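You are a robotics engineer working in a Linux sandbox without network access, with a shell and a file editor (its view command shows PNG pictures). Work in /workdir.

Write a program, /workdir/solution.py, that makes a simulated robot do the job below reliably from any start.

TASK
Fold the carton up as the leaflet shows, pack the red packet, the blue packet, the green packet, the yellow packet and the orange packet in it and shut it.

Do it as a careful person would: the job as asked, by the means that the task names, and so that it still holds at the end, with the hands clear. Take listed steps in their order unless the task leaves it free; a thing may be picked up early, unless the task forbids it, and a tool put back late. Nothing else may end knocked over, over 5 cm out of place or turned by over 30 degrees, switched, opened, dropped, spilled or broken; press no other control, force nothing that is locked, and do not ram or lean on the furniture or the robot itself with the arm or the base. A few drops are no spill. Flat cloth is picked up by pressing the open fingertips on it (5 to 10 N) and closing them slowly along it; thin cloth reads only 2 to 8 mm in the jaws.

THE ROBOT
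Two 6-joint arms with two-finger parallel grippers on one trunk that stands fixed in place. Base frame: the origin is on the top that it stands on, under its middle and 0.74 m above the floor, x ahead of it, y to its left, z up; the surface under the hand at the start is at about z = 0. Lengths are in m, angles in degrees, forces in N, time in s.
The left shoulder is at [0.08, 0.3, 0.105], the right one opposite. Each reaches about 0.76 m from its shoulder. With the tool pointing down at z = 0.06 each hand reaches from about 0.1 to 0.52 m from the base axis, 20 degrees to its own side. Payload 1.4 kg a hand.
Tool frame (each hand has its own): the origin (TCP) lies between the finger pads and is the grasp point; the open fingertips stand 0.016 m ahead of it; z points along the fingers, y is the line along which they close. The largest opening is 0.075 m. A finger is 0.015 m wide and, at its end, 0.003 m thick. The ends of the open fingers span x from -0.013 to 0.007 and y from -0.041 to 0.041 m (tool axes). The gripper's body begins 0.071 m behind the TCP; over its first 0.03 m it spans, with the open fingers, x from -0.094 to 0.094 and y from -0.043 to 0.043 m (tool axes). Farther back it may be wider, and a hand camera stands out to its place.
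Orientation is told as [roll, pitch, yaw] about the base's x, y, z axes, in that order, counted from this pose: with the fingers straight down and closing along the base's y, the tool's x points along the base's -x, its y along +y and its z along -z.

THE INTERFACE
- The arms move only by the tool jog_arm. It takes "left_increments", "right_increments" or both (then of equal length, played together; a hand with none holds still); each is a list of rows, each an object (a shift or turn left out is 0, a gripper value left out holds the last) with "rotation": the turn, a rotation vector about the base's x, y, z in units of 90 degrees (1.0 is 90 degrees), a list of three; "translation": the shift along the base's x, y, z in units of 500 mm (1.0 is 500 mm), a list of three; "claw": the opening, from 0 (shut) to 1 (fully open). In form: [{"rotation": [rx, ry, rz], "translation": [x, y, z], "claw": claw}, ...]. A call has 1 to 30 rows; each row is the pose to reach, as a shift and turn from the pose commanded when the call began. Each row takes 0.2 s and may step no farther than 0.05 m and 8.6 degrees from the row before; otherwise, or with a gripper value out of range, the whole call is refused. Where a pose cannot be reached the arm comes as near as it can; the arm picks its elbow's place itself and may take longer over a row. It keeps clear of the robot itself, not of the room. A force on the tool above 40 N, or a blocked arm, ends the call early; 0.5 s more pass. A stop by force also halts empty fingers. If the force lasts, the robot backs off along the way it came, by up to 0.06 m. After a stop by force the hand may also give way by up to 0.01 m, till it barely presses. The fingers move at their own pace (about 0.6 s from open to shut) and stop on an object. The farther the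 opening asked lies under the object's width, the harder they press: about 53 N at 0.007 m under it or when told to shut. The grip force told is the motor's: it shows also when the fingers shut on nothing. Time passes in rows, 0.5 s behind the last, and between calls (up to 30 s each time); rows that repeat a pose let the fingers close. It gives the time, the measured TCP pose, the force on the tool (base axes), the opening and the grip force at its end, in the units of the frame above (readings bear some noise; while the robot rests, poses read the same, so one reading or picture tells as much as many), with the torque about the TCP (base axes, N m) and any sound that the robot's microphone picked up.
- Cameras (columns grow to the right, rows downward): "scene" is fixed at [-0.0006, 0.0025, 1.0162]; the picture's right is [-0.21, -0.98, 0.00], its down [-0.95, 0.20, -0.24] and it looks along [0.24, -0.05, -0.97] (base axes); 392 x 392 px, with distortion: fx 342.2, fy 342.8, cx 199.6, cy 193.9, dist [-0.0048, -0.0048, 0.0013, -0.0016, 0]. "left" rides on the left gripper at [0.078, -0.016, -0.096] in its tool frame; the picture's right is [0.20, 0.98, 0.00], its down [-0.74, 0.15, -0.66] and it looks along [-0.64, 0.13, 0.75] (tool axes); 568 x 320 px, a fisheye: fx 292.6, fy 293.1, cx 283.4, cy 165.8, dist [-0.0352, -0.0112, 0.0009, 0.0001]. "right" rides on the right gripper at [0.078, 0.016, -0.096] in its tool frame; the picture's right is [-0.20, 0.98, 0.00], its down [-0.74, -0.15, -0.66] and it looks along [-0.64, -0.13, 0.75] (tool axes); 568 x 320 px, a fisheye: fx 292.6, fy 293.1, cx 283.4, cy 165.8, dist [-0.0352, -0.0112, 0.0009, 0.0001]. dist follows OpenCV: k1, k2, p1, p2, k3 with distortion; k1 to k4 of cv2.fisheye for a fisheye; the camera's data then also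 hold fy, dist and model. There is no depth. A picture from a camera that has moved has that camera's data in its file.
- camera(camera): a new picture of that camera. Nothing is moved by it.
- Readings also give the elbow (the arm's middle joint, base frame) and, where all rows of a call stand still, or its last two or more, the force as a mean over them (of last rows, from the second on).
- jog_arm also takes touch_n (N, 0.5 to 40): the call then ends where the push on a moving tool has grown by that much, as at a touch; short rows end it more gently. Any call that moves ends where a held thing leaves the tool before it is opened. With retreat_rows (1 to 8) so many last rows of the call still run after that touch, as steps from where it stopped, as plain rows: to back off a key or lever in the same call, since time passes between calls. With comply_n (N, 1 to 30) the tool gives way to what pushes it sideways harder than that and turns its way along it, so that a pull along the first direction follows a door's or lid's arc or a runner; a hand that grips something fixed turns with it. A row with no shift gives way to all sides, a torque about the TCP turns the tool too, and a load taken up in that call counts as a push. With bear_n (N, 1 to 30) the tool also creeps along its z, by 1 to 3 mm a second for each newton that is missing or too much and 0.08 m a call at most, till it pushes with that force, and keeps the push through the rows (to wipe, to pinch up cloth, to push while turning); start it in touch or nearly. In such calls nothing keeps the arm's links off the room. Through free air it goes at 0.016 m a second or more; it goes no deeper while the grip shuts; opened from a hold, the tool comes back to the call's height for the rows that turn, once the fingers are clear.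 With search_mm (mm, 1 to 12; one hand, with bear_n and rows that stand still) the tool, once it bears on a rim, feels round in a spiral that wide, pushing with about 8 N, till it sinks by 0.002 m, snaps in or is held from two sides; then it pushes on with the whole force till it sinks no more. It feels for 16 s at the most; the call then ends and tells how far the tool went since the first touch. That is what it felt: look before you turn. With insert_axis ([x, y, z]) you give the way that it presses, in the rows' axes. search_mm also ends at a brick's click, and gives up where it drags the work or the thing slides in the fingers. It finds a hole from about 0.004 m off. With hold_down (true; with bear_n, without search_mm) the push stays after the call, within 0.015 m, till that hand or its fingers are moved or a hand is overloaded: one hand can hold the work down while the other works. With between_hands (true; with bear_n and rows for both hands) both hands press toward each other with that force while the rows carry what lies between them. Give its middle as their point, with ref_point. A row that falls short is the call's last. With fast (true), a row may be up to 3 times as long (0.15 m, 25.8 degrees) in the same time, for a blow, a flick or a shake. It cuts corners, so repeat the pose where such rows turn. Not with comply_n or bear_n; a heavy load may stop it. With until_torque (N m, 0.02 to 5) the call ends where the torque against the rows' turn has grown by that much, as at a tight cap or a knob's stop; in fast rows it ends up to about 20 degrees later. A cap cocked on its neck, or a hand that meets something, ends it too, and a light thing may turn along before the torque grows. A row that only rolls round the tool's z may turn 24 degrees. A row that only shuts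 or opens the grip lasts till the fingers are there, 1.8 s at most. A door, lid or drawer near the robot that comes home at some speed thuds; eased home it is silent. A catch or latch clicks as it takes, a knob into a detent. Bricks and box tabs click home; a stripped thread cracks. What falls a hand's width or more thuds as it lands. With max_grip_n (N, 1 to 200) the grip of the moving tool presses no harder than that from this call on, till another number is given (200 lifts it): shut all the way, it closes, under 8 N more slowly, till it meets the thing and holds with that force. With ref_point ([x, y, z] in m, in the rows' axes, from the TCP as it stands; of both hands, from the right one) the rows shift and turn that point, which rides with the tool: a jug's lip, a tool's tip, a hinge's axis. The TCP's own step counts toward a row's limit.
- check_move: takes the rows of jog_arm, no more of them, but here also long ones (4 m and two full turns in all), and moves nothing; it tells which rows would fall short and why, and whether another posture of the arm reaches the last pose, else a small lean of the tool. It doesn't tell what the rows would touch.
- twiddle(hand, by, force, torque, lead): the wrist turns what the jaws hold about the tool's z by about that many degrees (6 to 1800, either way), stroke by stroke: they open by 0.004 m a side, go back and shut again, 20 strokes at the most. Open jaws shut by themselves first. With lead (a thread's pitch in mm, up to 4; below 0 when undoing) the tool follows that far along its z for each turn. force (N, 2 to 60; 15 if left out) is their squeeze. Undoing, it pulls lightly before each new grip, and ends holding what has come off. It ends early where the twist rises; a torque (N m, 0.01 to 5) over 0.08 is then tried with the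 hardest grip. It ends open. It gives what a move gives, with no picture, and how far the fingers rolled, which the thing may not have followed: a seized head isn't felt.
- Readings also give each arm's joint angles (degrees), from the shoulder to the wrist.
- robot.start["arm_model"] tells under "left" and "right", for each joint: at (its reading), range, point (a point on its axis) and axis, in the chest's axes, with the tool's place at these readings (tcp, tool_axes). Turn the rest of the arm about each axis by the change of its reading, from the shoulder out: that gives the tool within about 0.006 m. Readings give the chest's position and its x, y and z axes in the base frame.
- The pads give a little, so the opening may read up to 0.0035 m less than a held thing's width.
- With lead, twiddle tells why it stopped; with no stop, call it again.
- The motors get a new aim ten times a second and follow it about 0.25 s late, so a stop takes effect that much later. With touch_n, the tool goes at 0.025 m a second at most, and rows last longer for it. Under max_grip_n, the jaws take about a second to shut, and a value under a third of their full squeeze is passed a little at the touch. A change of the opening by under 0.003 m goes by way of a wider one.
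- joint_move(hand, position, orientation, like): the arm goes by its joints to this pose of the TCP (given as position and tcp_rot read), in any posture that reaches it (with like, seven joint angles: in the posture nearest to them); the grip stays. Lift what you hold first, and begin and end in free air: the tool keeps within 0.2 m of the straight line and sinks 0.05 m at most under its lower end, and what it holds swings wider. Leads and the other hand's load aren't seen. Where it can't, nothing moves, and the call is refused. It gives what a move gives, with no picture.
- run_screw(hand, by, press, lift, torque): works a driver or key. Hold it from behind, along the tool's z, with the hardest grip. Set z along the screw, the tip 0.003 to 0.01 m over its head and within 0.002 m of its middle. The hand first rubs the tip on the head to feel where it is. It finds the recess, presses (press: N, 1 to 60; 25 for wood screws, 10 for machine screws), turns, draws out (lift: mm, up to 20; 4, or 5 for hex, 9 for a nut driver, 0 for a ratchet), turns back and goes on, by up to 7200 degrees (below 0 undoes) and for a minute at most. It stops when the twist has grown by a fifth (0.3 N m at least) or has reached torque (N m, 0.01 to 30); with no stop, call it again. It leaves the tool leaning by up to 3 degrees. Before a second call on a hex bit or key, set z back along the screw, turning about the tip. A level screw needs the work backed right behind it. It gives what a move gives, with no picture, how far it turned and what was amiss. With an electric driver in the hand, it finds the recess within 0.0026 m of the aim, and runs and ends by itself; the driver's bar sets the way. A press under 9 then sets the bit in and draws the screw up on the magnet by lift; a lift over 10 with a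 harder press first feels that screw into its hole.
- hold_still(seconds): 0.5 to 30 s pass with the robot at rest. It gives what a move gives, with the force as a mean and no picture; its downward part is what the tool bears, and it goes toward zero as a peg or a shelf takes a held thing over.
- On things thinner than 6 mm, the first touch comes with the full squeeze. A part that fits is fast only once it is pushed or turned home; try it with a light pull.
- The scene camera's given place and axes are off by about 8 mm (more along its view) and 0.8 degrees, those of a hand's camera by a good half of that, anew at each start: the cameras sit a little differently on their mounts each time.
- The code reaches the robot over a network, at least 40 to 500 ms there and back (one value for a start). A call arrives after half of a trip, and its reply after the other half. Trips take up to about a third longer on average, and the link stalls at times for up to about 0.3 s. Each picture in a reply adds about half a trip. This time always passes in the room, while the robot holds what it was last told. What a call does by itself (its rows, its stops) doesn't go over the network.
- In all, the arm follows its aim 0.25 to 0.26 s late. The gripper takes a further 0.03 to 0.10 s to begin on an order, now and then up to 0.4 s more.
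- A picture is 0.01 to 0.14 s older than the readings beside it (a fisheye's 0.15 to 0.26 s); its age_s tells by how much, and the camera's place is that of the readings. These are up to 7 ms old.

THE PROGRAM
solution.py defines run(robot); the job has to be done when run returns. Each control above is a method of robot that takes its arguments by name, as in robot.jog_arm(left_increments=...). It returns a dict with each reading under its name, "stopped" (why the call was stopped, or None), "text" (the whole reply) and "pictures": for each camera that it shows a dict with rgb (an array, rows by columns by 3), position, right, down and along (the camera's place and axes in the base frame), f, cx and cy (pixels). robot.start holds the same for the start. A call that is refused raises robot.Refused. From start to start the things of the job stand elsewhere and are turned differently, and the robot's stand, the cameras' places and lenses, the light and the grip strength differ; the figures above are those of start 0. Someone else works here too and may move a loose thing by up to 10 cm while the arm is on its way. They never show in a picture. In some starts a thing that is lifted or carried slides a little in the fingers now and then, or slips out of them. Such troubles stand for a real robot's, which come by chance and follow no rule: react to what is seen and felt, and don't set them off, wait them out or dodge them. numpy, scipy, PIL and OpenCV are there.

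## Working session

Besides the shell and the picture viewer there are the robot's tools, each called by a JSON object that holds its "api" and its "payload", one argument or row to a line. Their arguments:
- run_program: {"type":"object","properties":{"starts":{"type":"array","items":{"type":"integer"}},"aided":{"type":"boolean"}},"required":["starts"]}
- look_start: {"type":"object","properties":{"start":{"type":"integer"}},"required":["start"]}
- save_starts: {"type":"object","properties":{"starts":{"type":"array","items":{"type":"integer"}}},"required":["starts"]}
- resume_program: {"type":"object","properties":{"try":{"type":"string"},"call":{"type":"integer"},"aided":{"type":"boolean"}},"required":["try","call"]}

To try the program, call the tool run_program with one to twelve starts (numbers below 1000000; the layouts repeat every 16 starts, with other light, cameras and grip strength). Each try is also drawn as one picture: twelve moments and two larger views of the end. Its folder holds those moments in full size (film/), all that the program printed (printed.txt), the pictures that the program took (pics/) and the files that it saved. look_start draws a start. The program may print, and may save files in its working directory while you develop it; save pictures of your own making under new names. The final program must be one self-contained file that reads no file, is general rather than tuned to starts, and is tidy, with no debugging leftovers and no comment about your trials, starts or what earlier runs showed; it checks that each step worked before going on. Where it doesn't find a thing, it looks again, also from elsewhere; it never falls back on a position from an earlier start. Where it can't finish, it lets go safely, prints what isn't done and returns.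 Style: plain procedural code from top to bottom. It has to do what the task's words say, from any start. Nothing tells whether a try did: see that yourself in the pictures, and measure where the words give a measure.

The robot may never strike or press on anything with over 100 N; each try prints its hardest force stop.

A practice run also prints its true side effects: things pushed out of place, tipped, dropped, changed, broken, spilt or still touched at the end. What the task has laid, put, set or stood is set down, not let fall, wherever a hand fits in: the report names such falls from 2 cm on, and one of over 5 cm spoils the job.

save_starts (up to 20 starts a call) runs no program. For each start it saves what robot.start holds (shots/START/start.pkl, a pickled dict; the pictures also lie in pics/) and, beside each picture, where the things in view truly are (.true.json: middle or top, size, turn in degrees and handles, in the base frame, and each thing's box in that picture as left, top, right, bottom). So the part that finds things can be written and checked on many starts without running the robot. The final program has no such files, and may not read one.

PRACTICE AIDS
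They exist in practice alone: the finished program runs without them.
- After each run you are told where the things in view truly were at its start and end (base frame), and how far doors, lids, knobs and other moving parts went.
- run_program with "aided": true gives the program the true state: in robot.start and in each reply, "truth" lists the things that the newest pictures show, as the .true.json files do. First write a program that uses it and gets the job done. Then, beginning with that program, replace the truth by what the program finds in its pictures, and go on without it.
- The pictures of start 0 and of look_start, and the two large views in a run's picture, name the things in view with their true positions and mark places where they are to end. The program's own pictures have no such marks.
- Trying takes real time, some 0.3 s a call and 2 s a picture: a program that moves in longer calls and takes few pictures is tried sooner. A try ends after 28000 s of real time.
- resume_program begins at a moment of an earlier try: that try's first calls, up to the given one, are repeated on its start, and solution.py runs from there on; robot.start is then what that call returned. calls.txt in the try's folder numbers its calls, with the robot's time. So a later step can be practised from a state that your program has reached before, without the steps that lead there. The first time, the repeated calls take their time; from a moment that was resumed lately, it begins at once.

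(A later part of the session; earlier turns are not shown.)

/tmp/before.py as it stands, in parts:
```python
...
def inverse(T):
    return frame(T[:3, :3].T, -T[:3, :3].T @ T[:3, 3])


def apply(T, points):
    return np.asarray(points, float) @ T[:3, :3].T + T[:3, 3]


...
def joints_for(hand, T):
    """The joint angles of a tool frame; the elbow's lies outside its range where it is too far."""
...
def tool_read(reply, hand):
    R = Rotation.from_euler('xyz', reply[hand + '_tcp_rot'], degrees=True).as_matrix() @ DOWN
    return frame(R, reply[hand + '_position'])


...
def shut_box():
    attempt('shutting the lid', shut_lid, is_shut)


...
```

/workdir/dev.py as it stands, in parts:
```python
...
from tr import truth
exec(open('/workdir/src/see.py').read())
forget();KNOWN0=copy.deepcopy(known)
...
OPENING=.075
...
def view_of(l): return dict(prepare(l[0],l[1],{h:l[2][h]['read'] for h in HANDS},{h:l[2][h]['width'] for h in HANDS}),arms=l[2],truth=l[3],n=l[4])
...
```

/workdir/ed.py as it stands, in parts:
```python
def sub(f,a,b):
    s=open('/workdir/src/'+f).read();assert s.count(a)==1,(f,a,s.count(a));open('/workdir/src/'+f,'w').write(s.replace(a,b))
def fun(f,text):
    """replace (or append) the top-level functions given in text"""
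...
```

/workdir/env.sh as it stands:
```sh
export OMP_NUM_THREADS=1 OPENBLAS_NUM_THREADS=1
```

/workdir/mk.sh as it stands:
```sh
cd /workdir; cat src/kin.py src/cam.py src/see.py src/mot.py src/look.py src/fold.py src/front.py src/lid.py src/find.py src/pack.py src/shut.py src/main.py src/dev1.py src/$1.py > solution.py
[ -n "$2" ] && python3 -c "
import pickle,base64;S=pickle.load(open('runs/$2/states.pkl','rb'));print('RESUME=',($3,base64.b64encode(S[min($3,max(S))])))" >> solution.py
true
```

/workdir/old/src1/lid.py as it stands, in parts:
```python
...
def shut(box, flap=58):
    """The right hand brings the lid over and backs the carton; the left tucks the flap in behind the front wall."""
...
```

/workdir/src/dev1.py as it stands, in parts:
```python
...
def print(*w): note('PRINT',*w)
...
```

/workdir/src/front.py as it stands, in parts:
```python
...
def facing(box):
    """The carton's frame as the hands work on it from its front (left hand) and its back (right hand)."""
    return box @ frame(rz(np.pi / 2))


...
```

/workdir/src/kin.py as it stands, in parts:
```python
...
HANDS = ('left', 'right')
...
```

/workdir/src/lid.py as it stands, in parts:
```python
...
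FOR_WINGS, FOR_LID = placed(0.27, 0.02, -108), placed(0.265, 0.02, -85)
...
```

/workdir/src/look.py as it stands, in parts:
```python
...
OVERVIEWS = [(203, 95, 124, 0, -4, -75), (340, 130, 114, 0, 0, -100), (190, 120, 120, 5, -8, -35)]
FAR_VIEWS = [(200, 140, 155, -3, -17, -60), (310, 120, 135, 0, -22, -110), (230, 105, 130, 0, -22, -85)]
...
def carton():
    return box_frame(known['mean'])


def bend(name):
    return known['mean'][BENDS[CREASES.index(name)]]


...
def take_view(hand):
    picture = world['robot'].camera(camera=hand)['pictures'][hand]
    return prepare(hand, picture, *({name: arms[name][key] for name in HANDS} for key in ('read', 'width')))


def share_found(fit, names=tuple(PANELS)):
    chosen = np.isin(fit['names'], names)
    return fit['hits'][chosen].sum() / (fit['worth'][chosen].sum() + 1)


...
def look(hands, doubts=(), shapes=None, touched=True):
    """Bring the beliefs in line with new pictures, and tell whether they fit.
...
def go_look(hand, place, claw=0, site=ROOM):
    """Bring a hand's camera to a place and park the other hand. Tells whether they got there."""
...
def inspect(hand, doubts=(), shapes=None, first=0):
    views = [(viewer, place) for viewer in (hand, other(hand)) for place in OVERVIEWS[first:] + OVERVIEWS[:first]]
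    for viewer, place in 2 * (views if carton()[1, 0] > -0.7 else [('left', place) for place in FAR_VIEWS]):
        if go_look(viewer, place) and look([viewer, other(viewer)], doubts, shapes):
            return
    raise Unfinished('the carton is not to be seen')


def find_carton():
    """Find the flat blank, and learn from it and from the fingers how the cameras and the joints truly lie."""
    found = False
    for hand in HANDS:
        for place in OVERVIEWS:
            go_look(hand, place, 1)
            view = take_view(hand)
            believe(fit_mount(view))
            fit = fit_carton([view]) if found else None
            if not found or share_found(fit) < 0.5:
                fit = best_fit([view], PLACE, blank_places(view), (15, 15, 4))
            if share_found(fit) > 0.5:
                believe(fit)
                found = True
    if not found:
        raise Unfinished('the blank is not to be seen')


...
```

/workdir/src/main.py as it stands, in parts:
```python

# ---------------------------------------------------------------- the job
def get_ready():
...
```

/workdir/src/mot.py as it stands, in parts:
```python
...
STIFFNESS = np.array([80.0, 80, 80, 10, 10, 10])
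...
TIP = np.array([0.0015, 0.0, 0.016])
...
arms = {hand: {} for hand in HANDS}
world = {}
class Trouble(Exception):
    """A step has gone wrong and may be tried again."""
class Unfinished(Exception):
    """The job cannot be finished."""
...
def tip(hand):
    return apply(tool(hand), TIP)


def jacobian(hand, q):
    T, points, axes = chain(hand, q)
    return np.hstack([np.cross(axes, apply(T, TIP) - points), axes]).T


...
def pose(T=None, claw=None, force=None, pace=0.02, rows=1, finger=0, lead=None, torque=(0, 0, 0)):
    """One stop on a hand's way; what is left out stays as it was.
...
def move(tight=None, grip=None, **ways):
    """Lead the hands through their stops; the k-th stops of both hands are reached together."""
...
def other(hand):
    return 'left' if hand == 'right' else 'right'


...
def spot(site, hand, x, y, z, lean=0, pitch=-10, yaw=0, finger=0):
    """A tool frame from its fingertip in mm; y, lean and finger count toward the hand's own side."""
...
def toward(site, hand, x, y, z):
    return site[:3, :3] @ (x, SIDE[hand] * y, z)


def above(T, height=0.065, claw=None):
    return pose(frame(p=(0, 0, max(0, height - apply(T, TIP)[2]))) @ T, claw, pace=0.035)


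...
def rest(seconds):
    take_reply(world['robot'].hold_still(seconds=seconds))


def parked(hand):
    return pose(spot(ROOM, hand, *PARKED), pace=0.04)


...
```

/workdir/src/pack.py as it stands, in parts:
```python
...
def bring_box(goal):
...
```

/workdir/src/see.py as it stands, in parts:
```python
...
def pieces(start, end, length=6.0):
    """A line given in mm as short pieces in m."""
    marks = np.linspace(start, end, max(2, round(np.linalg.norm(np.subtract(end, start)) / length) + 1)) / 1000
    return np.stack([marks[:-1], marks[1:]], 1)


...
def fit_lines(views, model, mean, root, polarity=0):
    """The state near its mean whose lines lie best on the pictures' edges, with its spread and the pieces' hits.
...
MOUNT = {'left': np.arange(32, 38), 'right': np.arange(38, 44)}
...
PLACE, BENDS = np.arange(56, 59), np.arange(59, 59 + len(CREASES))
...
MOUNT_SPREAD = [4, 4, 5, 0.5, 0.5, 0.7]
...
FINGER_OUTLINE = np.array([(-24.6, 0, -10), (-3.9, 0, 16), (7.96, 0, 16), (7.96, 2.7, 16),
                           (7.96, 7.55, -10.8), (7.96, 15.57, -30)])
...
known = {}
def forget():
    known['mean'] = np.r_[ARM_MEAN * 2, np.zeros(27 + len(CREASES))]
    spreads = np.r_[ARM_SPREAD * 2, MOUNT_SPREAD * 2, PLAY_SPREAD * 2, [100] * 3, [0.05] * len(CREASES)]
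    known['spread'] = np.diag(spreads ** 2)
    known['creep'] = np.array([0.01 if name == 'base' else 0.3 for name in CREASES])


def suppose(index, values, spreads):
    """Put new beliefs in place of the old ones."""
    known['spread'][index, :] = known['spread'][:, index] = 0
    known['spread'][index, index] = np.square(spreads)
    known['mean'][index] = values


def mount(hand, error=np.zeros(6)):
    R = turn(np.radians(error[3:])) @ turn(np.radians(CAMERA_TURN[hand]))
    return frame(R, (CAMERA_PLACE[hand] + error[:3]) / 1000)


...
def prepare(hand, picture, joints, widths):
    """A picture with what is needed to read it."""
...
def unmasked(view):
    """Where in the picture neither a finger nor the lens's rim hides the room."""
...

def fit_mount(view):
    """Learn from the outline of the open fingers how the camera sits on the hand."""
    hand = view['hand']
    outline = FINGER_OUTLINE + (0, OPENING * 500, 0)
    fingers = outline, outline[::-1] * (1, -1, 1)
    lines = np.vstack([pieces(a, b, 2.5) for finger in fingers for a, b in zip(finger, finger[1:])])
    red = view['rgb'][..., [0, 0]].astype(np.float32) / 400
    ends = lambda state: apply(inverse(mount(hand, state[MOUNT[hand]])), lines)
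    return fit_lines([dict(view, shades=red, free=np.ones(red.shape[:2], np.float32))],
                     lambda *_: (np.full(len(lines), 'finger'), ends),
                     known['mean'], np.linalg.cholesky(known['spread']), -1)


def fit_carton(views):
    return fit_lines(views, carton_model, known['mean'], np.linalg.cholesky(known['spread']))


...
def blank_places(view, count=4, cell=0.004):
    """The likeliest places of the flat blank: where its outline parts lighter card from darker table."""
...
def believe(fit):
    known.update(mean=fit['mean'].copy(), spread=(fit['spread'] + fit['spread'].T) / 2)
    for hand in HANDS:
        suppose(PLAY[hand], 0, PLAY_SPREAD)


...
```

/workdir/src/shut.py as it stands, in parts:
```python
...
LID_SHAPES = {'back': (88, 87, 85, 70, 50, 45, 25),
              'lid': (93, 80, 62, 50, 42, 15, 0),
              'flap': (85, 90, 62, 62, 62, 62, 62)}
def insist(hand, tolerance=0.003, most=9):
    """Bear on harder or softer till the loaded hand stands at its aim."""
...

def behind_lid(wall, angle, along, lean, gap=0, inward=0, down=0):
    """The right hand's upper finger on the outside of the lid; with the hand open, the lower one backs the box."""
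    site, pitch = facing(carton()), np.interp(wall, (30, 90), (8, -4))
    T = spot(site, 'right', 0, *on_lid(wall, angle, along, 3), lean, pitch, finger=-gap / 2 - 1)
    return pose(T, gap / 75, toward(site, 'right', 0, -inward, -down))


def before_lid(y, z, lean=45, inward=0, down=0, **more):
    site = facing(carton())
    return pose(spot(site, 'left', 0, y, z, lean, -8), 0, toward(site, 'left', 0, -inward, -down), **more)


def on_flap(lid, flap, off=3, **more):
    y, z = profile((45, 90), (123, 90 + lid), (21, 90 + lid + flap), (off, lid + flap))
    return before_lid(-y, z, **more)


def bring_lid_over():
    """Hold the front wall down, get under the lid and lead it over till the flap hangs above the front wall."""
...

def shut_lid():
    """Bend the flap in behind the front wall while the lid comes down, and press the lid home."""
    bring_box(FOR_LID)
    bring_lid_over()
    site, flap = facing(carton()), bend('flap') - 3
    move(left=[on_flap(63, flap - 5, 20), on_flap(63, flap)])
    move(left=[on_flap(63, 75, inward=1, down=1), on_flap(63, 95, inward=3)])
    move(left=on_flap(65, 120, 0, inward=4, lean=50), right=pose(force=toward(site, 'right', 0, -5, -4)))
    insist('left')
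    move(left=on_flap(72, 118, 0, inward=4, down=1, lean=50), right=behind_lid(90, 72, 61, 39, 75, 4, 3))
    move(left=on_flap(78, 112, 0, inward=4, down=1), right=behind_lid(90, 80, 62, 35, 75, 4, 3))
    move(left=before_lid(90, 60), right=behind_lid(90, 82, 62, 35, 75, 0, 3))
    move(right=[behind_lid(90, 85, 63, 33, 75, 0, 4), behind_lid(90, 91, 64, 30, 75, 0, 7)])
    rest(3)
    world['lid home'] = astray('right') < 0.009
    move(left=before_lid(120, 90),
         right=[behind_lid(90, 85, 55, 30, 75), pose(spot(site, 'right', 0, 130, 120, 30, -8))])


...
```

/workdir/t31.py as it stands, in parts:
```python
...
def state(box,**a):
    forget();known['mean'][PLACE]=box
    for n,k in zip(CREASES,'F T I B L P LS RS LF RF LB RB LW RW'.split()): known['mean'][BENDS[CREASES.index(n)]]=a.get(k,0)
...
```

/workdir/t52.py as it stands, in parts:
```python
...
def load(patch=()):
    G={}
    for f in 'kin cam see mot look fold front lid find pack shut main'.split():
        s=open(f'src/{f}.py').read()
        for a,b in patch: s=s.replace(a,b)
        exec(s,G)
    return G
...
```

```bash
cd /workdir && . ./env.sh; for r in 109 103; do grep -E "bring_lid|shut_lid|insist|PRINT|let_go|LOOK" runs/072_start$r/notes.txt | awk '/bring_lid/{on=1} on' | sed -E 's/ (red|blu|gre|yel|ora)=[^ ]*//g' | cut -c1-170; done; cat src/front.py | sed -n 1,62p
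```

```text
351 bring_lid_over | l -65,0,46 e-3,-2,-4 f0,0,4 w0/41 | r 253,-4,51 e2,-2,-3 f-1,0,1 w0/41
352 bring_lid_over B=91 L=18 | r 60,-5,101 e-4,-5,6 f3,-1,-1 w20/0
353 bring_lid_over box=271,20,2,-83,0 F=90 I=97 L=59 RB=90 T=82 | r 46,-3,53 e0,-3,3 f4,-1,5 w75/0
354 bring_lid_over box=271,21,2,-83,0 F=89 LB=90 | l -99,3,86 e-2,2,1 f1,-1,-2 w0/42 | r 47,-3,53 e0,-3,2 f1,-2,3 w75/0
356 LOOK l 0.71 269,17,-83 err -2,-4,0 P=59(-2) RB=85(-5) 1s
357 shut_lid B=90 L=60 P=62 | l -62,-8,94 e-3,-5,0 f-1,1,2 w0/41
358 shut_lid P=91 | l -52,-7,85 e-2,-5,1 f-3,0,3 w0/41
359 shut_lid B=88 L=64 P=114 RB=89 | l -41,-7,78 e-2,-4,0 f-5,0,3 w0/42 | r 47,-2,52 e0,-2,2 f4,0,2 w75/0
360 insist P=118 | l -39,-7,77 e0,-4,0 f-5,0,2 w0/41
361 insist | l -39,-6,77 e0,-4,0 f-4,-2,3 w0/42
362 insist | l -39,-6,77 e0,-4,0 f-5,-2,2 w0/42
363 shut_lid box=271,23,2,-82,0 B=89 L=69 P=119 | l -43,-7,60 e-2,-5,-4 f-2,0,2 w0/42 | r 44,-3,48 e-1,1,4 f5,-4,2 w75/0
364 shut_lid box=271,24,2,-82,0 B=90 L=72 P=118 RB=90 | l -43,-7,49 e0,-5,-2 f-4,-2,-2 w0/42 | r 42,-2,44 e-2,2,6 f6,-4,5 w75/0
365 shut_lid B=89 L=79 P=96 | l -83,0,59 e1,1,-1 f2,2,-1 w0/41 | r 44,-2,39 e0,2,3 f1,1,4 w75/0
366 shut_lid B=88 LB=89 L=95 P=84 | r 45,-2,25 e3,2,-4 f1,-3,2 w75/0
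368 shut_lid B=87 L=96 | l -113,0,89 e0,1,-1 f1,1,-3 w0/42 | r 137,-1,120 e0,4,0 f-1,1,-2 w75/0
371 LOOK l 0.59 272,20,-83 err 1,-4,-1 B=84 L=91(-5) P=84(+0) RW=98(+4) 8s
PRINT The carton is folded, packed and shut.
341 bring_lid_over | l -66,-3,47 e-2,-2,-3 f0,-1,5 w0/44 | r 250,-7,51 e0,-3,-1 f-2,0,2 w0/42
342 bring_lid_over B=91 L=18 | r 59,-9,99 e-3,-6,4 f4,-4,0 w20/0
343 bring_lid_over box=272,21,2,-83,0 I=97 L=60 RB=90 T=82 | r 43,-9,52 e-1,-4,1 f4,0,5 w75/0
344 bring_lid_over B=90 LB=90 | l -99,0,85 e0,1,0 f0,1,-3 w0/45 | r 44,-8,52 e-1,-4,2 f2,0,3 w75/0
346 LOOK l 0.60 268,20,-83 err -4,-1,0 P=61(+1) RB=85(-5) 1s
347 shut_lid L=61 P=64 | l -63,-8,94 e-1,-4,-1 f-3,0,3 w0/44
348 shut_lid L=63 P=91 | l -53,-8,84 e0,-3,0 f-4,1,2 w0/45
349 shut_lid B=86 LB=89 L=68 P=114 RB=89 | l -42,-7,77 e0,-3,0 f-5,0,2 w0/45 | r 44,-7,51 e0,-3,0 f4,-1,2 w75/0
350 shut_lid B=85 L=76 P=111 | l -48,-6,61 e-2,-2,-3 f-2,0,2 w0/44 | r 42,-6,44 e2,-2,0 f6,-3,3 w75/0
351 shut_lid box=272,22,2,-82,0 B=87 L=81 P=108 | l -50,-7,48 e-1,-3,-3 f-4,-4,-2 w0/44 | r 40,-7,39 e0,-2,1 f6,-4,3 w75/0
352 shut_lid box=272,23,2,-83,0 B=86 L=85 P=91 | l -86,-5,61 e1,0,1 f2,2,-1 w0/44 | r 41,-6,36 e1,-2,0 f1,1,4 w75/0
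353 shut_lid B=88 L=95 P=84 RB=90 | r 41,-7,26 e2,-2,-4 f2,-2,5 w75/0
355 shut_lid box=272,22,2,-83,0 B=87 L=96 | l -118,-5,91 e0,0,1 f1,0,-3 w0/44 | r 132,-4,121 e0,0,1 f-1,-1,-2 w75/0
358 LOOK l 0.50 268,21,-83 err -4,-1,0 B=87 L=75(-21) P=66(-18) 7s
359 bring_lid_over RS=90 | l -65,-4,48 e-2,1,-2 f0,1,4 w0/45 | r 223,-6,108 e0,-1,-2 f0,0,2 w0/45
360 bring_lid_over | r 57,-6,98 e-5,-1,3 f2,-3,-2 w20/0
361 bring_lid_over box=272,23,1,-83,0 B=91 L=92 P=88 RB=91 | r 43,-9,71 e-1,-4,20 f11,0,18 w75/0
PRINT shutting the lid: the lid is caught on something
362 let_go box=272,32,1,-81,0 LB=92 RB=92 | l -55,-1,89 e1,3,4 f0,0,-2 w15/0
363 let_go box=272,33,2,-82,0 B=87 L=94 P=86 RB=89 | r 43,-9,86 e-1,0,1 f0,0,-3 w75/0
366 LOOK l 0.66 269,31,-82 err -3,-2,0 B=89 L=91(-3) P=86(+0) RW=98(+5) 8s
PRINT The carton is folded, packed and shut.


# ---------------------------------------------------------------- the front wall
CROSSWISE = placed(0.23, -0.01, -90)
LOCKED = {'front': 89.4, 'top': 80, 'inner': 99, 'left side': 89, 'right side': 89,
          'left front ear': 90, 'right front ear': 90}
UNLOCKED = {'front': (25, 25, 25, 50, 50, 50, 50, 70),
            'top': (2, 20, 42, 20, 55, 55, 65, 70),
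            'inner': (0, 10, 2, 10, 15, 45, 70, 85)}


def facing(box):
    """The carton's frame as the hands work on it from its front (left hand) and its back (right hand)."""
    return box @ frame(rz(np.pi / 2))


def nose_down(box, degrees):
    return box @ hinged((-66.5, 0, 1.5), (0, -1, 0), degrees)


def profile(*links):
    """y and z, seen from the side, of the end of links (length, angle) that start at a crease of the base."""
    return (66.5, 1.5) + sum(length * np.array(cos_sin(angle)) for length, angle in links)


def front_is_flat():
    return bend('front') < 17 and bend('top') + bend('inner') < 18


def swing_box():
    """Take the left wall and slide the box round, its lid in the air; tipping it on the way bends the front wall up."""
    box, midway = carton(), placed(0.225, -0.032, -44)
    at = lambda site, z=22: spot(site, 'left', 0, 99, z, 1, -8)
    slide = lambda A, B: [pose(at(nose_down(between(A, B, k), 13))) for k in np.linspace(0, 1, 5)]
    move(left=[pose(at(box, 70), 0.5, pace=0.04), pose(at(box)), pose(claw=0, rows=3), pose(rows=2)],
         right=parked('right'))
    if front_is_flat():
        move(left=slide(box, midway) + [pose(at(nose_down(midway, a)), force=(0, 0, -a / 12)) for a in (25, 40, 55)])
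        rest(3)
        move(left=[pose(at(nose_down(midway, a))) for a in (40, 25)])
        expect('front', 24)
        box = midway
    goal = CROSSWISE @ placed(0, 0, -2)
    move(left=slide(box, goal) + [pose(at(goal), rows=3), pose(), pose(claw=0.4, rows=3), pose(), pose(at(goal, 70))])
    expect_at(CROSSWISE)
    for name in ('base', 'back', 'lid'):
        expect(name, 1.5, 3)


def turn_crosswise():
    lies_well = lambda: lies_at(CROSSWISE, 0.03, 10) and not front_is_flat()

    def check():
        inspect('left', ['front'])
        return lies_well()

    if not lies_well():
        attempt('turning the carton', swing_box, check)


def on_inner(wall, over, along, off=0):
    """y and z of a point on the inner wall, which stands at the angle over to the front wall; off counts outward."""
```

```bash
cd /workdir && . ./env.sh; grep -n -A7 "^def inspect" old/src_072/look.py; grep -n "insist\|first=" src/{fold,front,lid,find,pack,shut,look}.py | cut -c1-140; grep -h "LOOK.*LW=" runs/072_*/notes.txt runs/074_start209/notes.txt | sed -E 's/.*(LW=[^ ]*).*/\1/' | tr '\n' ' '; cat src/find.py; cat src/pack.py
```

```text
92:def inspect(hand, doubts=(), shapes=None, first=0):
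93-    views = [(viewer, place) for viewer in (hand, other(hand)) for place in OVERVIEWS[first:] + OVERVIEWS[:first]]
94-    for viewer, place in 2 * (views if carton()[1, 0] > -0.7 else [('left', place) for place in FAR_VIEWS]):
95-        if go_look(viewer, place) and look([viewer, other(viewer)], doubts, shapes):
96-            return
97-    raise Unfinished('the carton is not to be seen')
98-
99-
src/lid.py:82:                lambda: bent('left', next(bars), name, first=edge_on))
src/shut.py:9:def insist(hand, tolerance=0.003, most=9):
src/shut.py:65:    insist('left')
src/shut.py:79:        inspect('left', shapes=LID_SHAPES, first=first)
src/look.py:93:def inspect(hand, doubts=(), shapes=None, first=0):
src/look.py:139:def bent(hand, least, name, *doubts, first=0):
src/look.py:141:    inspect(hand, sorted((name, *doubts), key=CREASES.index), first=first)
LW=98(+4) LW=87(-7) LW=90(-5) LW=87(-6) LW=89(-5) LW=90(-4) LW=90(-4) LW=88(-6) LW=88(-6) LW=90(-3) LW=88(-5) LW=89(-5) LW=91(-3) LW=91(-3) LW=88(-6) LW=88(-5) LW=86(-8) LW=90(-4) 

# ---------------------------------------------------------------- seeing the packets
SIZES = {'red': (82, 27, 20), 'blue': (78, 26, 18), 'green': (86, 28, 20),
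         'yellow': (70, 24, 18), 'orange': (74, 24, 17)}
# Hue, its spread and the least saturation.
COLOURS = {'red': (0, 13, 0.58), 'blue': (215, 25, 0.3), 'green': (125, 45, 0.3),
           'yellow': (48, 11, 0.7), 'orange': (25, 9, 0.76)}
CORNERS = np.array(list(np.ndindex(2, 2, 2))) - 0.5


def packet_frame(state):
    return frame(Rotation.from_euler('xyz', state[3:6], degrees=True).as_matrix(), state[:3] / 1000)


def outline_model(name):
    def model(view, guess):
        eye, corners = eye_frame(view, known['mean']), CORNERS * SIZES[name]
        pixels = project(view, apply(inverse(eye) @ packet_frame(guess), corners / 1000))
        rim = corners[cv2.convexHull(pixels.astype(np.float32), returnPoints=False)[:, 0]]
        lines = np.vstack([pieces(a, b, 3) for a, b in zip(rim, np.roll(rim, -1, 0))])
        ends = lambda state: apply(inverse(eye) @ packet_frame(state), lines * (1 + state[6] / np.array(SIZES[name])))
        return np.full(len(lines), name), ends

    return model


def packet_in(view, name):
    """The frame of the packet, if a patch of its colour together with the pale label has its outline."""
    smooth = cv2.GaussianBlur(view['rgb'] / np.float32(255), (0, 0), 0.7)
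    hue, saturation, value = cv2.split(cv2.cvtColor(smooth, cv2.COLOR_RGB2HSV))
    middle, spread, least = COLOURS[name]
    coloured = (np.abs((hue - middle + 180) % 360 - 180) < spread) & (saturation > least) & (value > 0.07)
    closed = lambda mask: cv2.morphologyEx(mask.astype(np.uint8), cv2.MORPH_CLOSE, np.ones((5, 5), np.uint8))
    shape = dict(view, shades=np.float32(0.3) * np.dstack([closed(coloured | (saturation < 0.3))] * 2))
    points, pixels = ground(view, 0.018, 0.002)
    count, patches, sizes, _ = cv2.connectedComponentsWithStats(closed(sample(coloured * view['free'], pixels) > 0.5))
    best, found = 1.5, None
    for k in range(1, count):
        if 100 < sizes[k, cv2.CC_STAT_AREA] < 2000:
            (x, y), (long, wide), yaw = cv2.minAreaRect(np.float32(points[patches == k][:, :2] * 1000))
            ray = eye_frame(view, known['mean'])[:3, 3] * 1000 - (x, y, 18)
            root = np.diag([6.0, 6, 0, 1.5, 1.5, 8, 1.5])
            root[:3, 2] = 10 * ray / ray[2]
            for roll in (0, 90):
                guess = np.array([x, y, 18, roll, 0, yaw + 90 * (wide > long), 0])
                fit = fit_lines([shape], outline_model(name), guess, root, 1)
                if fit['score'] - roll / 15 > best:
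                    best, found = fit['score'] - roll / 15, fit
    return found


# ---------------------------------------------------------------- packing
BOARD_VIEWS = [(215, 250, 120, 0, -4, -20), (198, 380, 120, 0, -4, 30), (125, 455, 115, 0, -4, 70)]
# Where each packet is set down, with room for the fingers, and where it is then pushed to; in mm along the box's y.
ROW = {'red': (59, 59), 'blue': (13, 32), 'green': (-15, 5), 'yellow': (-40, -21), 'orange': (-62, -62)}


def turn_box(goal):
    """Take the left wall and slide the open box round."""
    box = carton()
    at = lambda site, z=30: spot(site, 'left', 0, 97, z, 0, -8)
    move(left=[pose(at(box, 75), 0.45, pace=0.04), pose(at(box)), pose(claw=0, rows=3), pose(rows=2)],
         right=parked('right'))
    move(left=[pose(at(between(box, goal, k)), pace=0.01) for k in np.linspace(0, 1, 7)]
         + [pose(rows=2), pose(claw=0.3, rows=3), pose(), pose(at(goal, 75))])
    expect_at(goal)


def bring_box(goal):
    def check():
        inspect('left')
        return lies_at(goal, 0.025, 8)

    if not lies_at(goal, 0.025, 8):
        attempt('turning the box', lambda: turn_box(goal), check)


def sees(hand, name):
    fit = packet_in(take_view(hand), name)
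    if fit:
        world['packets'][name] = packet_frame(fit['mean'])
    return bool(fit)


def corners(name):
    return apply(world['packets'][name], CORNERS * SIZES[name] / 1000)


def under_packet(hand, name):
    """The frame on the table under a packet, turned the way that suits this hand's wrist."""
    T = world['packets'][name]
    sites = [placed(*T[:2, 3], heading(T) + flip) for flip in (0, 180)]
    return min(sites, key=lambda site: abs(joints_for(hand, spot(site, hand, 0, 0, 75, 0, 0))[5]))


def hovers_over(name):
    """Bring the nearer hand above the packet's last known place, and tell whether it shows between the fingers."""
    world['packer'] = hand = 'left' if world['packets'][name][1, 3] > 0 else 'right'
    for _ in range(4):
        site = under_packet(hand, name)
        if not (go_look(hand, (-10, 0, 75, 0, 0), 1, site) and sees(hand, name)):
            break
        if np.linalg.norm((world['packets'][name] - site)[:2, 3]) < 0.02:
            return True
    return False


def find_packet(name):
    if name in world['packets'] and hovers_over(name):
        return
    for claw in (1, 0):
        for places in (BOARD_VIEWS, OVERVIEWS):
            for hand in HANDS:
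                if any(go_look(hand, place, claw) and sees(hand, name) and hovers_over(name) for place in places):
                    return
    raise Unfinished(f'the {name} packet is not to be seen')


def holds(hand):
    return arms[hand]['claw'] == 0 and 0.013 < arms[hand]['width'] < 0.032


def carry(hand, way, tight=None):
    move(tight=tight, **{hand: way})
    if not holds(hand):
        raise Trouble('it is not in the fingers')
    if astray(hand) > 0.02:
        raise Trouble('something is in the way')


def feel_top(hand, at, guess):
    """The height in mm at which the shut fingers come to bear on the packet."""
    move(**{hand: [pose(at(guess + 35), 0, rows=3), pose(at(guess + 7), pace=0.01)]})
    for z in np.arange(guess + 1, 2, -6):
        before = tip(hand)[2]
        move(**{hand: pose(at(z))})
        if tip(hand)[2] < 0.0115:
            break
        if before - tip(hand)[2] < 0.003:
            return tip(hand)[2] * 1000
    raise Trouble('it is not under the fingers')


def put_in(name):
    """Take a packet from above and set it down on the floor of the box."""
    hand = world['packer']
    site = under_packet(hand, name)
    upright = frame(p=(0, 0, -0.075)) @ inverse(site) @ spot(site, hand, 0, 0, 75, 0, 0)
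    outside = lambda z: site @ frame(p=(0, 0, z / 1000)) @ upright
    inside = lambda z, y=ROW[name][0]: carton() @ frame(p=(0.005, y / 1000, z / 1000)) @ upright
    low = feel_top(hand, outside, max(corners(name)[:, 2].max() * 1000, 22)) - 10
    astride = [pose(outside(low + 28)), pose(claw=0.6, rows=3), pose(), pose(outside(low), pace=0.01)]
    move(tight=0.002, **{hand: astride})
    move(grip=25, **{hand: [pose(claw=0), pose(rows=5)]})
    underhang = sum(SIZES[name][1:]) - arms[hand]['width'] * 1000 - 12
    try:
        carry(hand, pose(outside(72), pace=0.012))
        carry(hand, [pose(inside(72, np.clip((inverse(carton()) @ site)[1, 3] * 1000, -140, 140))), pose(inside(72))])
        if not look([hand, other(hand)]):
            raise Trouble('the box is not under the hand')
        carry(hand, [pose(inside(72)), pose(inside(underhang + 28), pace=0.01)], 0.002)
        carry(hand, [pose(inside(underhang + 1), pace=0.006), pose()])
    except Trouble:
        if holds(hand):
            move(**{hand: [*raised(hand, 0.072), pose(outside(72)), pose(outside(low), pace=0.01)]})
        raise
    move(grip=200, **{hand: [pose(claw=(arms[hand]['width'] + 0.009) / OPENING), pose(rows=3)]})
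    move(**{hand: [pose(inside(32), pace=0.006), pose(inside(75))]})
    world['packets'][name] = carton() @ placed(0, ROW[name][0] / 1000, 0)
    world['set down'] = name


def corners_in_box(name):
    return apply(inverse(carton()), corners(name)) * 1000


def is_in(name):
    """Look, and tell whether the packet lies in its place, clear of where the lid, its flap and its wings will come."""
    find_packet(name)
    points = corners_in_box(name)
    return (np.abs(points - (5, 0, 0)) < (62, 88, 40)).all() and np.abs(points[:, 1] - ROW[name][0]).max() < 30


def push_up(name, beyond):
    """Push a packet along the floor of the box against the one before it, to make room for the next."""
    hand = world['packer']
    at = lambda y, z: spot(carton(), hand, 5, SIDE[hand] * y, z, -SIDE[hand] * 16, 0)
    start, end = corners_in_box(name)[:, 1].min() - 10, ROW[name][1] - SIZES[name][1] / 2 - 3 + beyond
    move(**{hand: [pose(at(start, 60), 0, rows=4), pose(at(start, 11), pace=0.01),
                   pose(at(end, 11), pace=0.004), pose()]})
    move(**{hand: [pose(at(end - 10, 14), rows=2), pose(at(end - 10, 70))]})
    world['packets'][name] = carton() @ placed(0, ROW[name][1] / 1000, 0)


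def is_pushed_up(name):
    find_packet(name)
    return corners_in_box(name)[:, 1].min() > ROW[name][1] - SIZES[name][1] / 2 - 11


def pack_packet(name):
    def step():
        if not lies_at(goal, 0.025, 8):
            bring_box(goal)
            find_packet(name)
        put_in(name)

    goal = placed(0.195, np.clip(world['free side'], -0.02, 0.02), 0)
    bring_box(goal)
    find_packet(name)
    attempt(f'packing the {name} packet', step, lambda: is_in(name) and world['set down'] == name, 8)
    if ROW[name][1] > ROW[name][0]:
        beyond = itertools.count(1, 4)
        attempt(f'pushing up the {name} packet', lambda: push_up(name, next(beyond)), lambda: is_pushed_up(name))
```

```bash
cd /workdir && . ./env.sh; for f in runs/0{63,72,74}_*/notes.txt; do awk '/bring_lid_over.*\| l.*\| r/{split($0,a,"\\| r ");z0=a[2]} /shut_lid/{p=$0} /^[0-9]+ rest/&&p!=""{split(p,b,"\\| r ");split(z0,c," ");split(b[2],d," ");printf "%s>%s %s;  ", c[1],d[1],d[2];p="";exit}' $f; done; cat ed.py
```

```text
41,-6,54>39,-3,26 e0,-1,-3;  42,-10,53>39,-8,26 e2,-1,-3;  46,-3,52>44,-2,25 e1,1,-4;  44,6,50>42,7,26 e1,-1,-4;  46,-3,69>50,-2,68 e-22,6,39;  40,-14,55>36,-12,25 e2,-2,-4;  45,-7,52>42,-6,26 e-1,1,-3;  40,1,53>38,2,25 e-2,2,-4;  42,1,50>38,1,25 e0,-2,-4;  45,-7,51>42,-6,26 e2,-2,-3;  44,-8,52>41,-7,26 e2,-2,-4;  45,-7,52>41,-7,25 e1,-2,-4;  42,-6,54>38,-5,25 e1,1,-4;  43,-8,52>41,-8,25 e2,0,-4;  42,-10,51>40,-11,26 e0,-2,-3;  43,-7,53>40,-5,26 e1,1,-3;  47,-3,53>45,-2,25 e3,2,-4;  43,6,51>40,9,26 e2,0,-4;  38,0,51>35,1,25 e1,-1,-4;  44,-4,53>42,-2,25 e0,0,-4;  def sub(f,a,b):
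    s=open('/workdir/src/'+f).read();assert s.count(a)==1,(f,a,s.count(a));open('/workdir/src/'+f,'w').write(s.replace(a,b))
def fun(f,text):
    """replace (or append) the top-level functions given in text"""
    import re
    s=open('/workdir/src/'+f).read()
    for part in re.split(r'\n\n\n(?=def )',text.strip('\n')):
        name=re.match(r'def (\w+)',part)[1]
        m=re.search(r'^def %s\(.*?(?=\n\n\n|\n*\Z)'%name,s,re.S|re.M)
        s=s[:m.start()]+part+s[m.end():] if m else s.rstrip('\n')+'\n\n\n'+part+'\n'
    open('/workdir/src/'+f,'w').write(s)
```

```bash
cd /workdir && . ./env.sh; cat > t64.py <<'EOF'
from ed import *
s=open('src/shut.py').read()
a=s.index('def shut_lid');b=s.index('# ---------------------------------------------------------------- the job')
s=s[:a]+'''def tuck_flap():
    """Bend the flap in and keep it so, following the lid, till it has come down behind the front wall."""
    site, flap, seen, high = facing(carton()), bend('flap') - 3, lid_slope(), tip('right')[2]
    felt = lambda: seen + 1300 * (high - tip('right')[2])
    move(left=[on_flap(seen + 2, flap - 5, 20), on_flap(seen + 2, flap)])
    move(left=[on_flap(seen + 2, 75, inward=1, down=1), on_flap(seen + 2, 95, inward=3)])
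    move(left=on_flap(felt() + 3, 120, 0, inward=4, lean=50), right=pose(force=toward(site, 'right', 0, -5, -4)))
    insist('left', site[:3, 1])
    for aim in (69, 75, 81, 85, 88):
        move(left=on_flap(min(felt() + 5, 77), np.interp(felt(), (66, 74), (118, 112)), 0, inward=4, down=1, lean=47),
             right=behind_lid(90, aim, 62, 75 - aim / 2, 75, 4, 3))
        if felt() > 75:
            move(left=before_lid(90, 60), right=behind_lid(90, max(aim, 82), 62, 35, 75, 0, 3))
            return
    raise Trouble('the lid does not come down')


def press_lid():
    site = facing(carton())
    move(right=[behind_lid(90, 85, 63, 33, 75, 0, 4), behind_lid(90, 91, 64, 30, 75, 0, 7)])
    rest(3)
    world['lid home'] = tip('right')[2] < 0.03
    move(right=[behind_lid(90, 85, 55, 30, 75), pose(spot(site, 'right', 0, 130, 120, 30, -8))])


def shut_lid():
    world['lid home'] = False
    if lid_slope() < 78:
        bring_box(FOR_LID)
        bring_lid_over()
        tuck_flap()
    else:
        move(left=parked('left'), right=[above(behind_lid(90, 85, 55, 30, 75)['aim'], 0.11, 1), pose()])
    press_lid()


def is_shut():
    """The hand has felt the lid go home, and it shows so from one of the views."""
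    for first in range(len(FAR_VIEWS)):
        inspect('left', shapes=LID_SHAPES, first=first)
        if not world['lid home']:
            break
        if bend('back') > 78 and lid_slope() > 81:
            return True
    return False


'''+s[b:]
open('src/shut.py','w').write(s)
fun('shut.py','''def insist(hand, way, tolerance=0.0025, most=9):
    """Bear on harder or softer till the loaded hand has come as far along this way as its aim."""
    for _ in range(3):
        miss = (apply(arms[hand]['aim'], TIP) - tip(hand)) @ way
        if abs(miss) < tolerance:
            return
        J = jacobian(hand, arms[hand]['read'])[:3]
        force = arms[hand]['force'][:3] + np.linalg.solve(J / STIFFNESS @ J.T + 0.0003 * np.eye(3), miss * way)
        move(**{hand: pose(force=force * min(1, most / np.linalg.norm(force)))})''')
sub('shut.py','''def behind_lid(''','''def lid_slope():
    """How far the lid has come over from upright."""
    return bend('back') + bend('lid') - 90


def behind_lid(''')
sub('shut.py',"""    move(right=[behind_lid(90, 85, 55, 30, 75), pose(spot(site, 'right', 0, 130, 120, 30, -8))])""",
"""    move(left=before_lid(120, 90),
         right=[behind_lid(90, 85, 55, 30, 75), pose(spot(site, 'right', 0, 130, 120, 30, -8))])""")
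fun('look.py','''def inspect(hand, doubts=(), shapes=None, first=0):
    viewers, places = ((hand, other(hand)), OVERVIEWS) if carton()[1, 0] > -0.7 else (['left'], FAR_VIEWS)
    for viewer, place in 2 * list(itertools.product(viewers, places[first:] + places[:first])):
        if go_look(viewer, place) and look([viewer, other(viewer)], doubts, shapes):
            return
    raise Unfinished('the carton is not to be seen')


def best_fit(views, index, choices, spreads, fitter=fit_carton):
    """The best of the fits that start from each of these beliefs."""
    fits = []
    for choice in choices:
        before = {key: value.copy() for key, value in known.items()}
        suppose(index, choice, spreads)
        fits.append(fitter(views))
        known.update(before)
    return max(fits, key=lambda fit: fit['score'])


def find_carton():
    """Find the flat blank, and learn from it and from the fingers how the cameras and the joints truly lie."""
    found = False
    for hand in HANDS:
        views = [take_view(hand) for place in OVERVIEWS if go_look(hand, place, 1)]
        learn_mount(hand, views)
        for view in views:
            view['free'] = unmasked(view)
            fit = fit_carton([view]) if found else None
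            if not found or share_found(fit) < 0.5:
                fit = best_fit([view], PLACE, blank_places(view), (15, 15, 4))
            if share_found(fit) > 0.5:
                believe(fit)
                found = True
    if not found:
        raise Unfinished('the blank is not to be seen')''')
sub('look.py','''def find_carton(''','''def learn_mount(hand, views):
    index, spreads = MOUNT[hand][:3], MOUNT_SPREAD[:3]
    fit = views and best_fit(views, index, itertools.product((-7, 7), repeat=3), spreads, fit_fingers)
    if not fit or share_found(fit, ['finger']) < 0.5:
        raise Unfinished(f'the {hand} camera does not show its fingers')
    suppose(index, fit['mean'][index], spreads)
    believe(fit_fingers(views))


def find_carton(''')
s=open('src/see.py').read()
a=s.index('def fit_mount');b=s.index('def fit_carton')
s=s[:a]+'''def fit_fingers(views):
    """The outline of the open fingers tells how the camera sits on the hand."""
    hand = views[0]['hand']
    outline = FINGER_OUTLINE + (0, OPENING * 500, 0)
    fingers = outline, outline[::-1] * (1, -1, 1)
    lines = np.vstack([pieces(a, b, 2.5) for finger in fingers for a, b in zip(finger, finger[1:])])
    ends = lambda state: apply(inverse(mount(hand, state[MOUNT[hand]])), lines)
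    red = [dict(view, shades=view['rgb'][..., [0, 0]] / np.float32(400), free=view['free'] * 0 + 1) for view in views]
    return fit_lines(red, lambda *_: (np.full(len(lines), 'finger'), ends),
                     known['mean'], np.linalg.cholesky(known['spread']), -1)


'''+s[b:]
open('src/see.py','w').write(s)
EOF
python3 t64.py; cat > t65.py <<'EOF'
"""mount fits over many starts"""
from dev import *
for f in 'mot look'.split(): exec(open(f'src/{f}.py').read())
np.set_printoptions(precision=1)
M=[]
def test(tag,hand,V):
    forget();old=fit_fingers(V);t=time.time();learn_mount(hand,V);t=time.time()-t;m=known['mean'][MOUNT[hand]];f=fit_fingers(V);M.append(m)
    d=np.abs(old['mean'][MOUNT[hand]]-m)
    if d.max()>1 or share_found(f,['finger'])<.85: print(tag,hand,m,'%.2f'%share_found(f,['finger']),old['mean'][MOUNT[hand]],'%.2f %.1fs'%(share_found(old,['finger']),t))
for r in sorted(glob.glob('runs/072_*'))[:6]+glob.glob('runs/074_*'):
    L=pickle.load(open(r+'/log.pkl','rb'))
    for h in HANDS: forget();test(r,h,[view_of(l) for l in L[:6] if l[0]==h])
for s in range(1000,1020):
    S=pickle.load(open(f'shots/{s}/start.pkl','rb'));J={h:joints_for(h,tool_read(S,h)) for h in HANDS}
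    for h in HANDS:
        forget()
        try: test(s,h,[prepare(h,S['pictures'][h],J,dict(left=.075,right=.075))])
        except Unfinished as e: print(s,e)
M=np.array(M);print(M.mean(0),M.std(0),np.abs(M).max(0))
EOF
python3 t65.py
```

```text
Traceback (most recent call last):
  File "/workdir/t64.py", line 3, in <module>
    a=s.index('def shut_lid');b=s.index('# ---------------------------------------------------------------- the job')
                                ~~~~~~~^^^^^^^^^^^^^^^^^^^^^^^^^^^^^^^^^^^^^^^^^^^^^^^^^^^^^^^^^^^^^^^^^^^^^^^^^^^^^^
ValueError: substring not found
Traceback (most recent call last):
  File "/workdir/t65.py", line 12, in <module>
    for h in HANDS: forget();test(r,h,[view_of(l) for l in L[:6] if l[0]==h])
                             ~~~~^^^^^^^^^^^^^^^^^^^^^^^^^^^^^^^^^^^^^^^^^^^^
  File "/workdir/t65.py", line 7, in test
    forget();old=fit_fingers(V);t=time.time();learn_mount(hand,V);t=time.time()-t;m=known['mean'][MOUNT[hand]];f=fit_fingers(V);M.append(m)
                 ^^^^^^^^^^^
NameError: name 'fit_fingers' is not defined. Did you mean: 'fit_lines'?
```

```bash
cd /workdir && . ./env.sh; python3 - <<'EOF'
s=open('t64.py').read()
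s=s.replace("b=s.index('# ---------------------------------------------------------------- the job')","b=len(s)").replace("""    return False


'''+s[b:]""","""    return False
'''+s[b:]""")
open('t64.py','w').write(s)
EOF
python3 t64.py; python3 t65.py
```

```text
1000 left [ 3.8 -2.   0.3  0.  -0.1 -0.2] 0.84 [ 3.7 -1.9  0.2  0.1  0.  -0.1] 0.84 0.9s
1000 right [ 5.2  2.1 -2.5  0.   0.  -0. ] 0.83 [ 5.   2.  -2.5  0.   0.1 -0.1] 0.83 0.9s
1001 right [ 5.3  6.7  1.1  0.1 -0.1 -0. ] 0.79 [ 5.2  6.1  0.8 -0.   0.1 -0.2] 0.78 0.9s
1002 left [-3.1  1.3  3.3 -0.1  0.1  0.2] 0.82 [-3.1  1.3  3.2 -0.1  0.1  0.2] 0.81 0.9s
1003 left [-1.6  0.5 -2.8 -0.1 -0.   0.1] 0.72 [-1.5  0.4 -2.5 -0.1 -0.1  0.1] 0.71 0.9s
1004 right [ 0.4 -1.5  3.2 -0.1  0.   0.1] 0.85 [ 0.3 -1.3  3.  -0.   0.1  0.2] 0.85 1.9s
1005 left [-4.5  3.2  3.8  0.  -0.  -0.1] 0.76 [-4.3  3.   3.7 -0.  -0.1 -0.1] 0.76 1.9s
1005 right [ 4.4  3.   2.6  0.2  0.  -0.2] 0.84 [ 4.4  2.7  2.5  0.1  0.1 -0.3] 0.84 1.0s
1006 left [ 5.9 -3.1 -3.6 -0.2  0.   0.1] 0.75 [ 5.6 -2.9 -3.4 -0.1  0.1  0.2] 0.75 1.4s
1006 right [ 6.5  5.2 -6.8 -0.   0.   0.1] 0.84 [ 6.3  4.8 -6.6 -0.1  0.1 -0. ] 0.83 1.0s
1007 left [ 2.3  4.   4.   0.1  0.  -0.2] 0.70 [ 2.   3.4  3.8  0.   0.1 -0.4] 0.70 0.9s
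1008 left [ 3.9  4.   4.  -0.2 -0.   0.1] 0.73 [ 3.7  3.5  3.8 -0.3  0.1 -0. ] 0.72 0.9s
1009 left [-4.3 -3.3  5.9 -0.1 -0.   0. ] 0.70 [-4.  -2.8  5.6  0.  -0.   0.2] 0.70 0.9s
1010 left [ 0.2 -2.1 -1.8  0.1 -0.  -0.2] 0.78 [ 0.2 -1.8 -1.7  0.1 -0.  -0.1] 0.78 0.9s
1011 right [ 1.   1.2  4.5  0.   0.  -0. ] 0.79 [ 0.9  1.   4.3 -0.   0.1 -0.1] 0.79 0.9s
1012 left [-4.   1.3  8.2 -0.  -0.   0. ] 0.76 [-4.   1.3  8.   0.   0.  -0. ] 0.76 0.9s
1012 right [-1.3  2.9 -3.3  0.1 -0.1 -0.1] 0.81 [-1.1  2.4 -3.1  0.  -0.1 -0.3] 0.81 0.9s
1013 left [ 5.1  1.   7.8 -0.1  0.   0.2] 0.79 [ 4.9  0.8  7.4 -0.1  0.2  0.1] 0.79 0.9s
1014 left [ 6.8  2.1 -9.9 -0.1 -0.   0. ] 0.71 [ 6.4  1.5 -9.4 -0.2 -0.  -0.1] 0.70 0.9s
1015 left [ 3.1 -0.7 -0.3 -0.1 -0.   0.1] 0.78 [ 2.9 -0.6 -0.3 -0.1  0.   0.1] 0.78 0.9s
1015 right [ 7.8 -2.4 -2.5 -0.   0.  -0. ] 0.84 [ 7.3 -1.8 -2.2  0.1  0.1  0.2] 0.83 0.9s
1016 right [ 0.4  0.9  1.9 -0.1 -0.   0.1] 0.80 [ 0.4  0.7  1.8 -0.1  0.   0. ] 0.80 0.9s
1018 left [-2.5 -2.8  4.7 -0.2  0.1  0.1] 0.75 [-2.3 -2.3  4.5 -0.1  0.1  0.3] 0.74 0.9s
1018 right [ 6.   3.1 -5.1  0.   0.   0. ] 0.78 [ 5.7  2.9 -4.9 -0.   0.1 -0. ] 0.78 0.9s
1019 left [-6.6  3.7  1.4 -0.  -0.1 -0. ] 0.70 [-6.4  3.4  1.4 -0.1 -0.2 -0.2] 0.71 0.9s
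[ 1.6  0.8  0.9 -0.   0.   0. ] [4.1 3.2 4.5 0.1 0.1 0.1] [11.5  9.7  9.9  0.3  0.3  0.3]
```

```bash
cd /workdir && . ./env.sh; cat > src/e32.py <<'EOF'
def main():
    world['lid home']=False
    move(left=before_lid(120, 90), right=[behind_lid(90, 85, 55, 30, 75), pose(spot(facing(carton()), 'right', 0, 130, 120, 30, -8))])
    is_shut()
    shut_box()
    for k in (1,2): inspect('left', shapes=LID_SHAPES, first=k)
EOF
sh mk.sh e32 074_start209 345
```

```text
(no output)
```

{"api": "resume_program", "payload": {
  "try": "073_start209",
  "call": 345,
  "aided": true
}}

```text
start 209: the program ran to its end; ended at 1018 s after 55 calls; force stops 0; side effects: none; picture: runs/077_start209/film.png
truly, at the start (base frame, m): carton middle [0.185, -0.067, 0.002], turned -95.0 degrees; red packet middle [0.277, 0.331, 0.019], turned 22.0 degrees; carton inside top [0.187, -0.067, 0.003], turned -95.0 degrees; blue packet middle [0.242, 0.258, 0.018], turned 22.0 degrees; green packet middle [0.318, 0.229, 0.019], turned 22.0 degrees; yellow packet middle [0.325, -0.398, 0.018], turned 168.0 degrees; orange packet middle [0.302, -0.312, 0.018], turned 168.0 degrees; right order board middle [0.314, -0.355, 0.005], turned 78.0 degrees; carton right lid wing middle [0.351, -0.19, 0.002], turned to 0.0 degrees (shut 90.0, open 0.0); left order board middle [0.27, 0.269, 0.005], turned -68.0 degrees; carton right back ear middle [0.263, -0.193, 0.002], turned to 0.0 degrees (shut 90.0, open 0.0); carton lid flap middle [0.437, -0.089, 0.002], turned to 0.0 degrees (shut 90.0, open 0.0); carton lid middle [0.358, -0.082, 0.002], turned to -0.0 degrees (shut 90.0, open 0.0); carton right side middle [0.175, -0.185, 0.002], turned to 0.0 degrees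 (shut 90.0, open 0.0); carton leaflet middle [0.573, 0.071, 0.133], turned -97.0 degrees; carton back wall middle [0.274, -0.074, 0.002], turned to -0.0 degrees (shut 90.0, open 0.0)
truly, at the end (base frame, m): carton middle [0.26, 0.078, 0.002], turned -178.0 degrees; red packet middle [0.318, 0.073, 0.013], turned -88.0 degrees; carton inside top [0.26, 0.077, 0.003], turned -178.0 degrees; blue packet middle [0.291, 0.072, 0.012], turned -88.0 degrees; green packet middle [0.263, 0.073, 0.013], turned -88.0 degrees; yellow packet middle [0.237, 0.068, 0.012], turned 92.0 degrees; orange packet middle [0.196, 0.071, 0.012], turned 89.0 degrees; carton wall top middle [0.258, 0.142, 0.047], turned to 84.1 degrees (shut 90.0, open 0.0); carton lid flap middle [0.261, 0.016, 0.16], turned to 73.1 degrees (shut 90.0, open 0.0); carton inner wall middle [0.258, 0.138, 0.025], turned to 94.9 degrees (shut 90.0, open 0.0); carton front wall middle [0.258, 0.145, 0.024], turned to 89.4 degrees (shut 90.0, open 0.0); carton right lid wing middle [0.17, 0.004, 0.097], turned to 92.3 degrees (shut 90.0, open 0.0); carton right side middle [0.163, 0.075, 0.024], turned to 89.0 degrees (shut 90.0, open 0.0); carton lid middle [0.262, -0.01, 0.096], turned to 48.9 degrees (shut 90.0, open 0.0); right order board middle [0.314, -0.355, 0.005], turned 78.0 degrees; carton right back ear middle [0.19, 0.012, 0.024], turned to 87.4 degrees (shut 90.0, open 0.0)
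truly, parts that move: carton right lid wing turns from 90 (shut) to 0 (open) degrees: 0 at the start, 0 to 93.1 on the way, 92.3 at the end; carton right back ear turns from 90 (shut) to 0 (open) degrees: 0 at the start, 0 to 90.6 on the way, 87.4 at the end; carton lid flap turns from 90 (shut) to 0 (open) degrees: 0 at the start, 0 to 73.4 on the way, 73.1 at the end; carton lid turns from 90 (shut) to 0 (open) degrees: -0 at the start, -0 to 84.1 on the way, 48.9 at the end; carton right side turns from 90 (shut) to 0 (open) degrees: 0 at the start, 0 to 89 on the way, 89 at the end; carton back wall turns from 90 (shut) to 0 (open) degrees: -0 at the start, -0 to 90.6 on the way, 60.8 at the end; carton wall top turns from 90 (shut) to 0 (open) degrees: 83 at the start, 83 to 84.1 on the way, 84.1 at the end; carton front wall turns from 90 (shut) to 0 (open) degrees: 89.4 at the start, 89.4 to 89.4 on the way, 89.4 at the end
```

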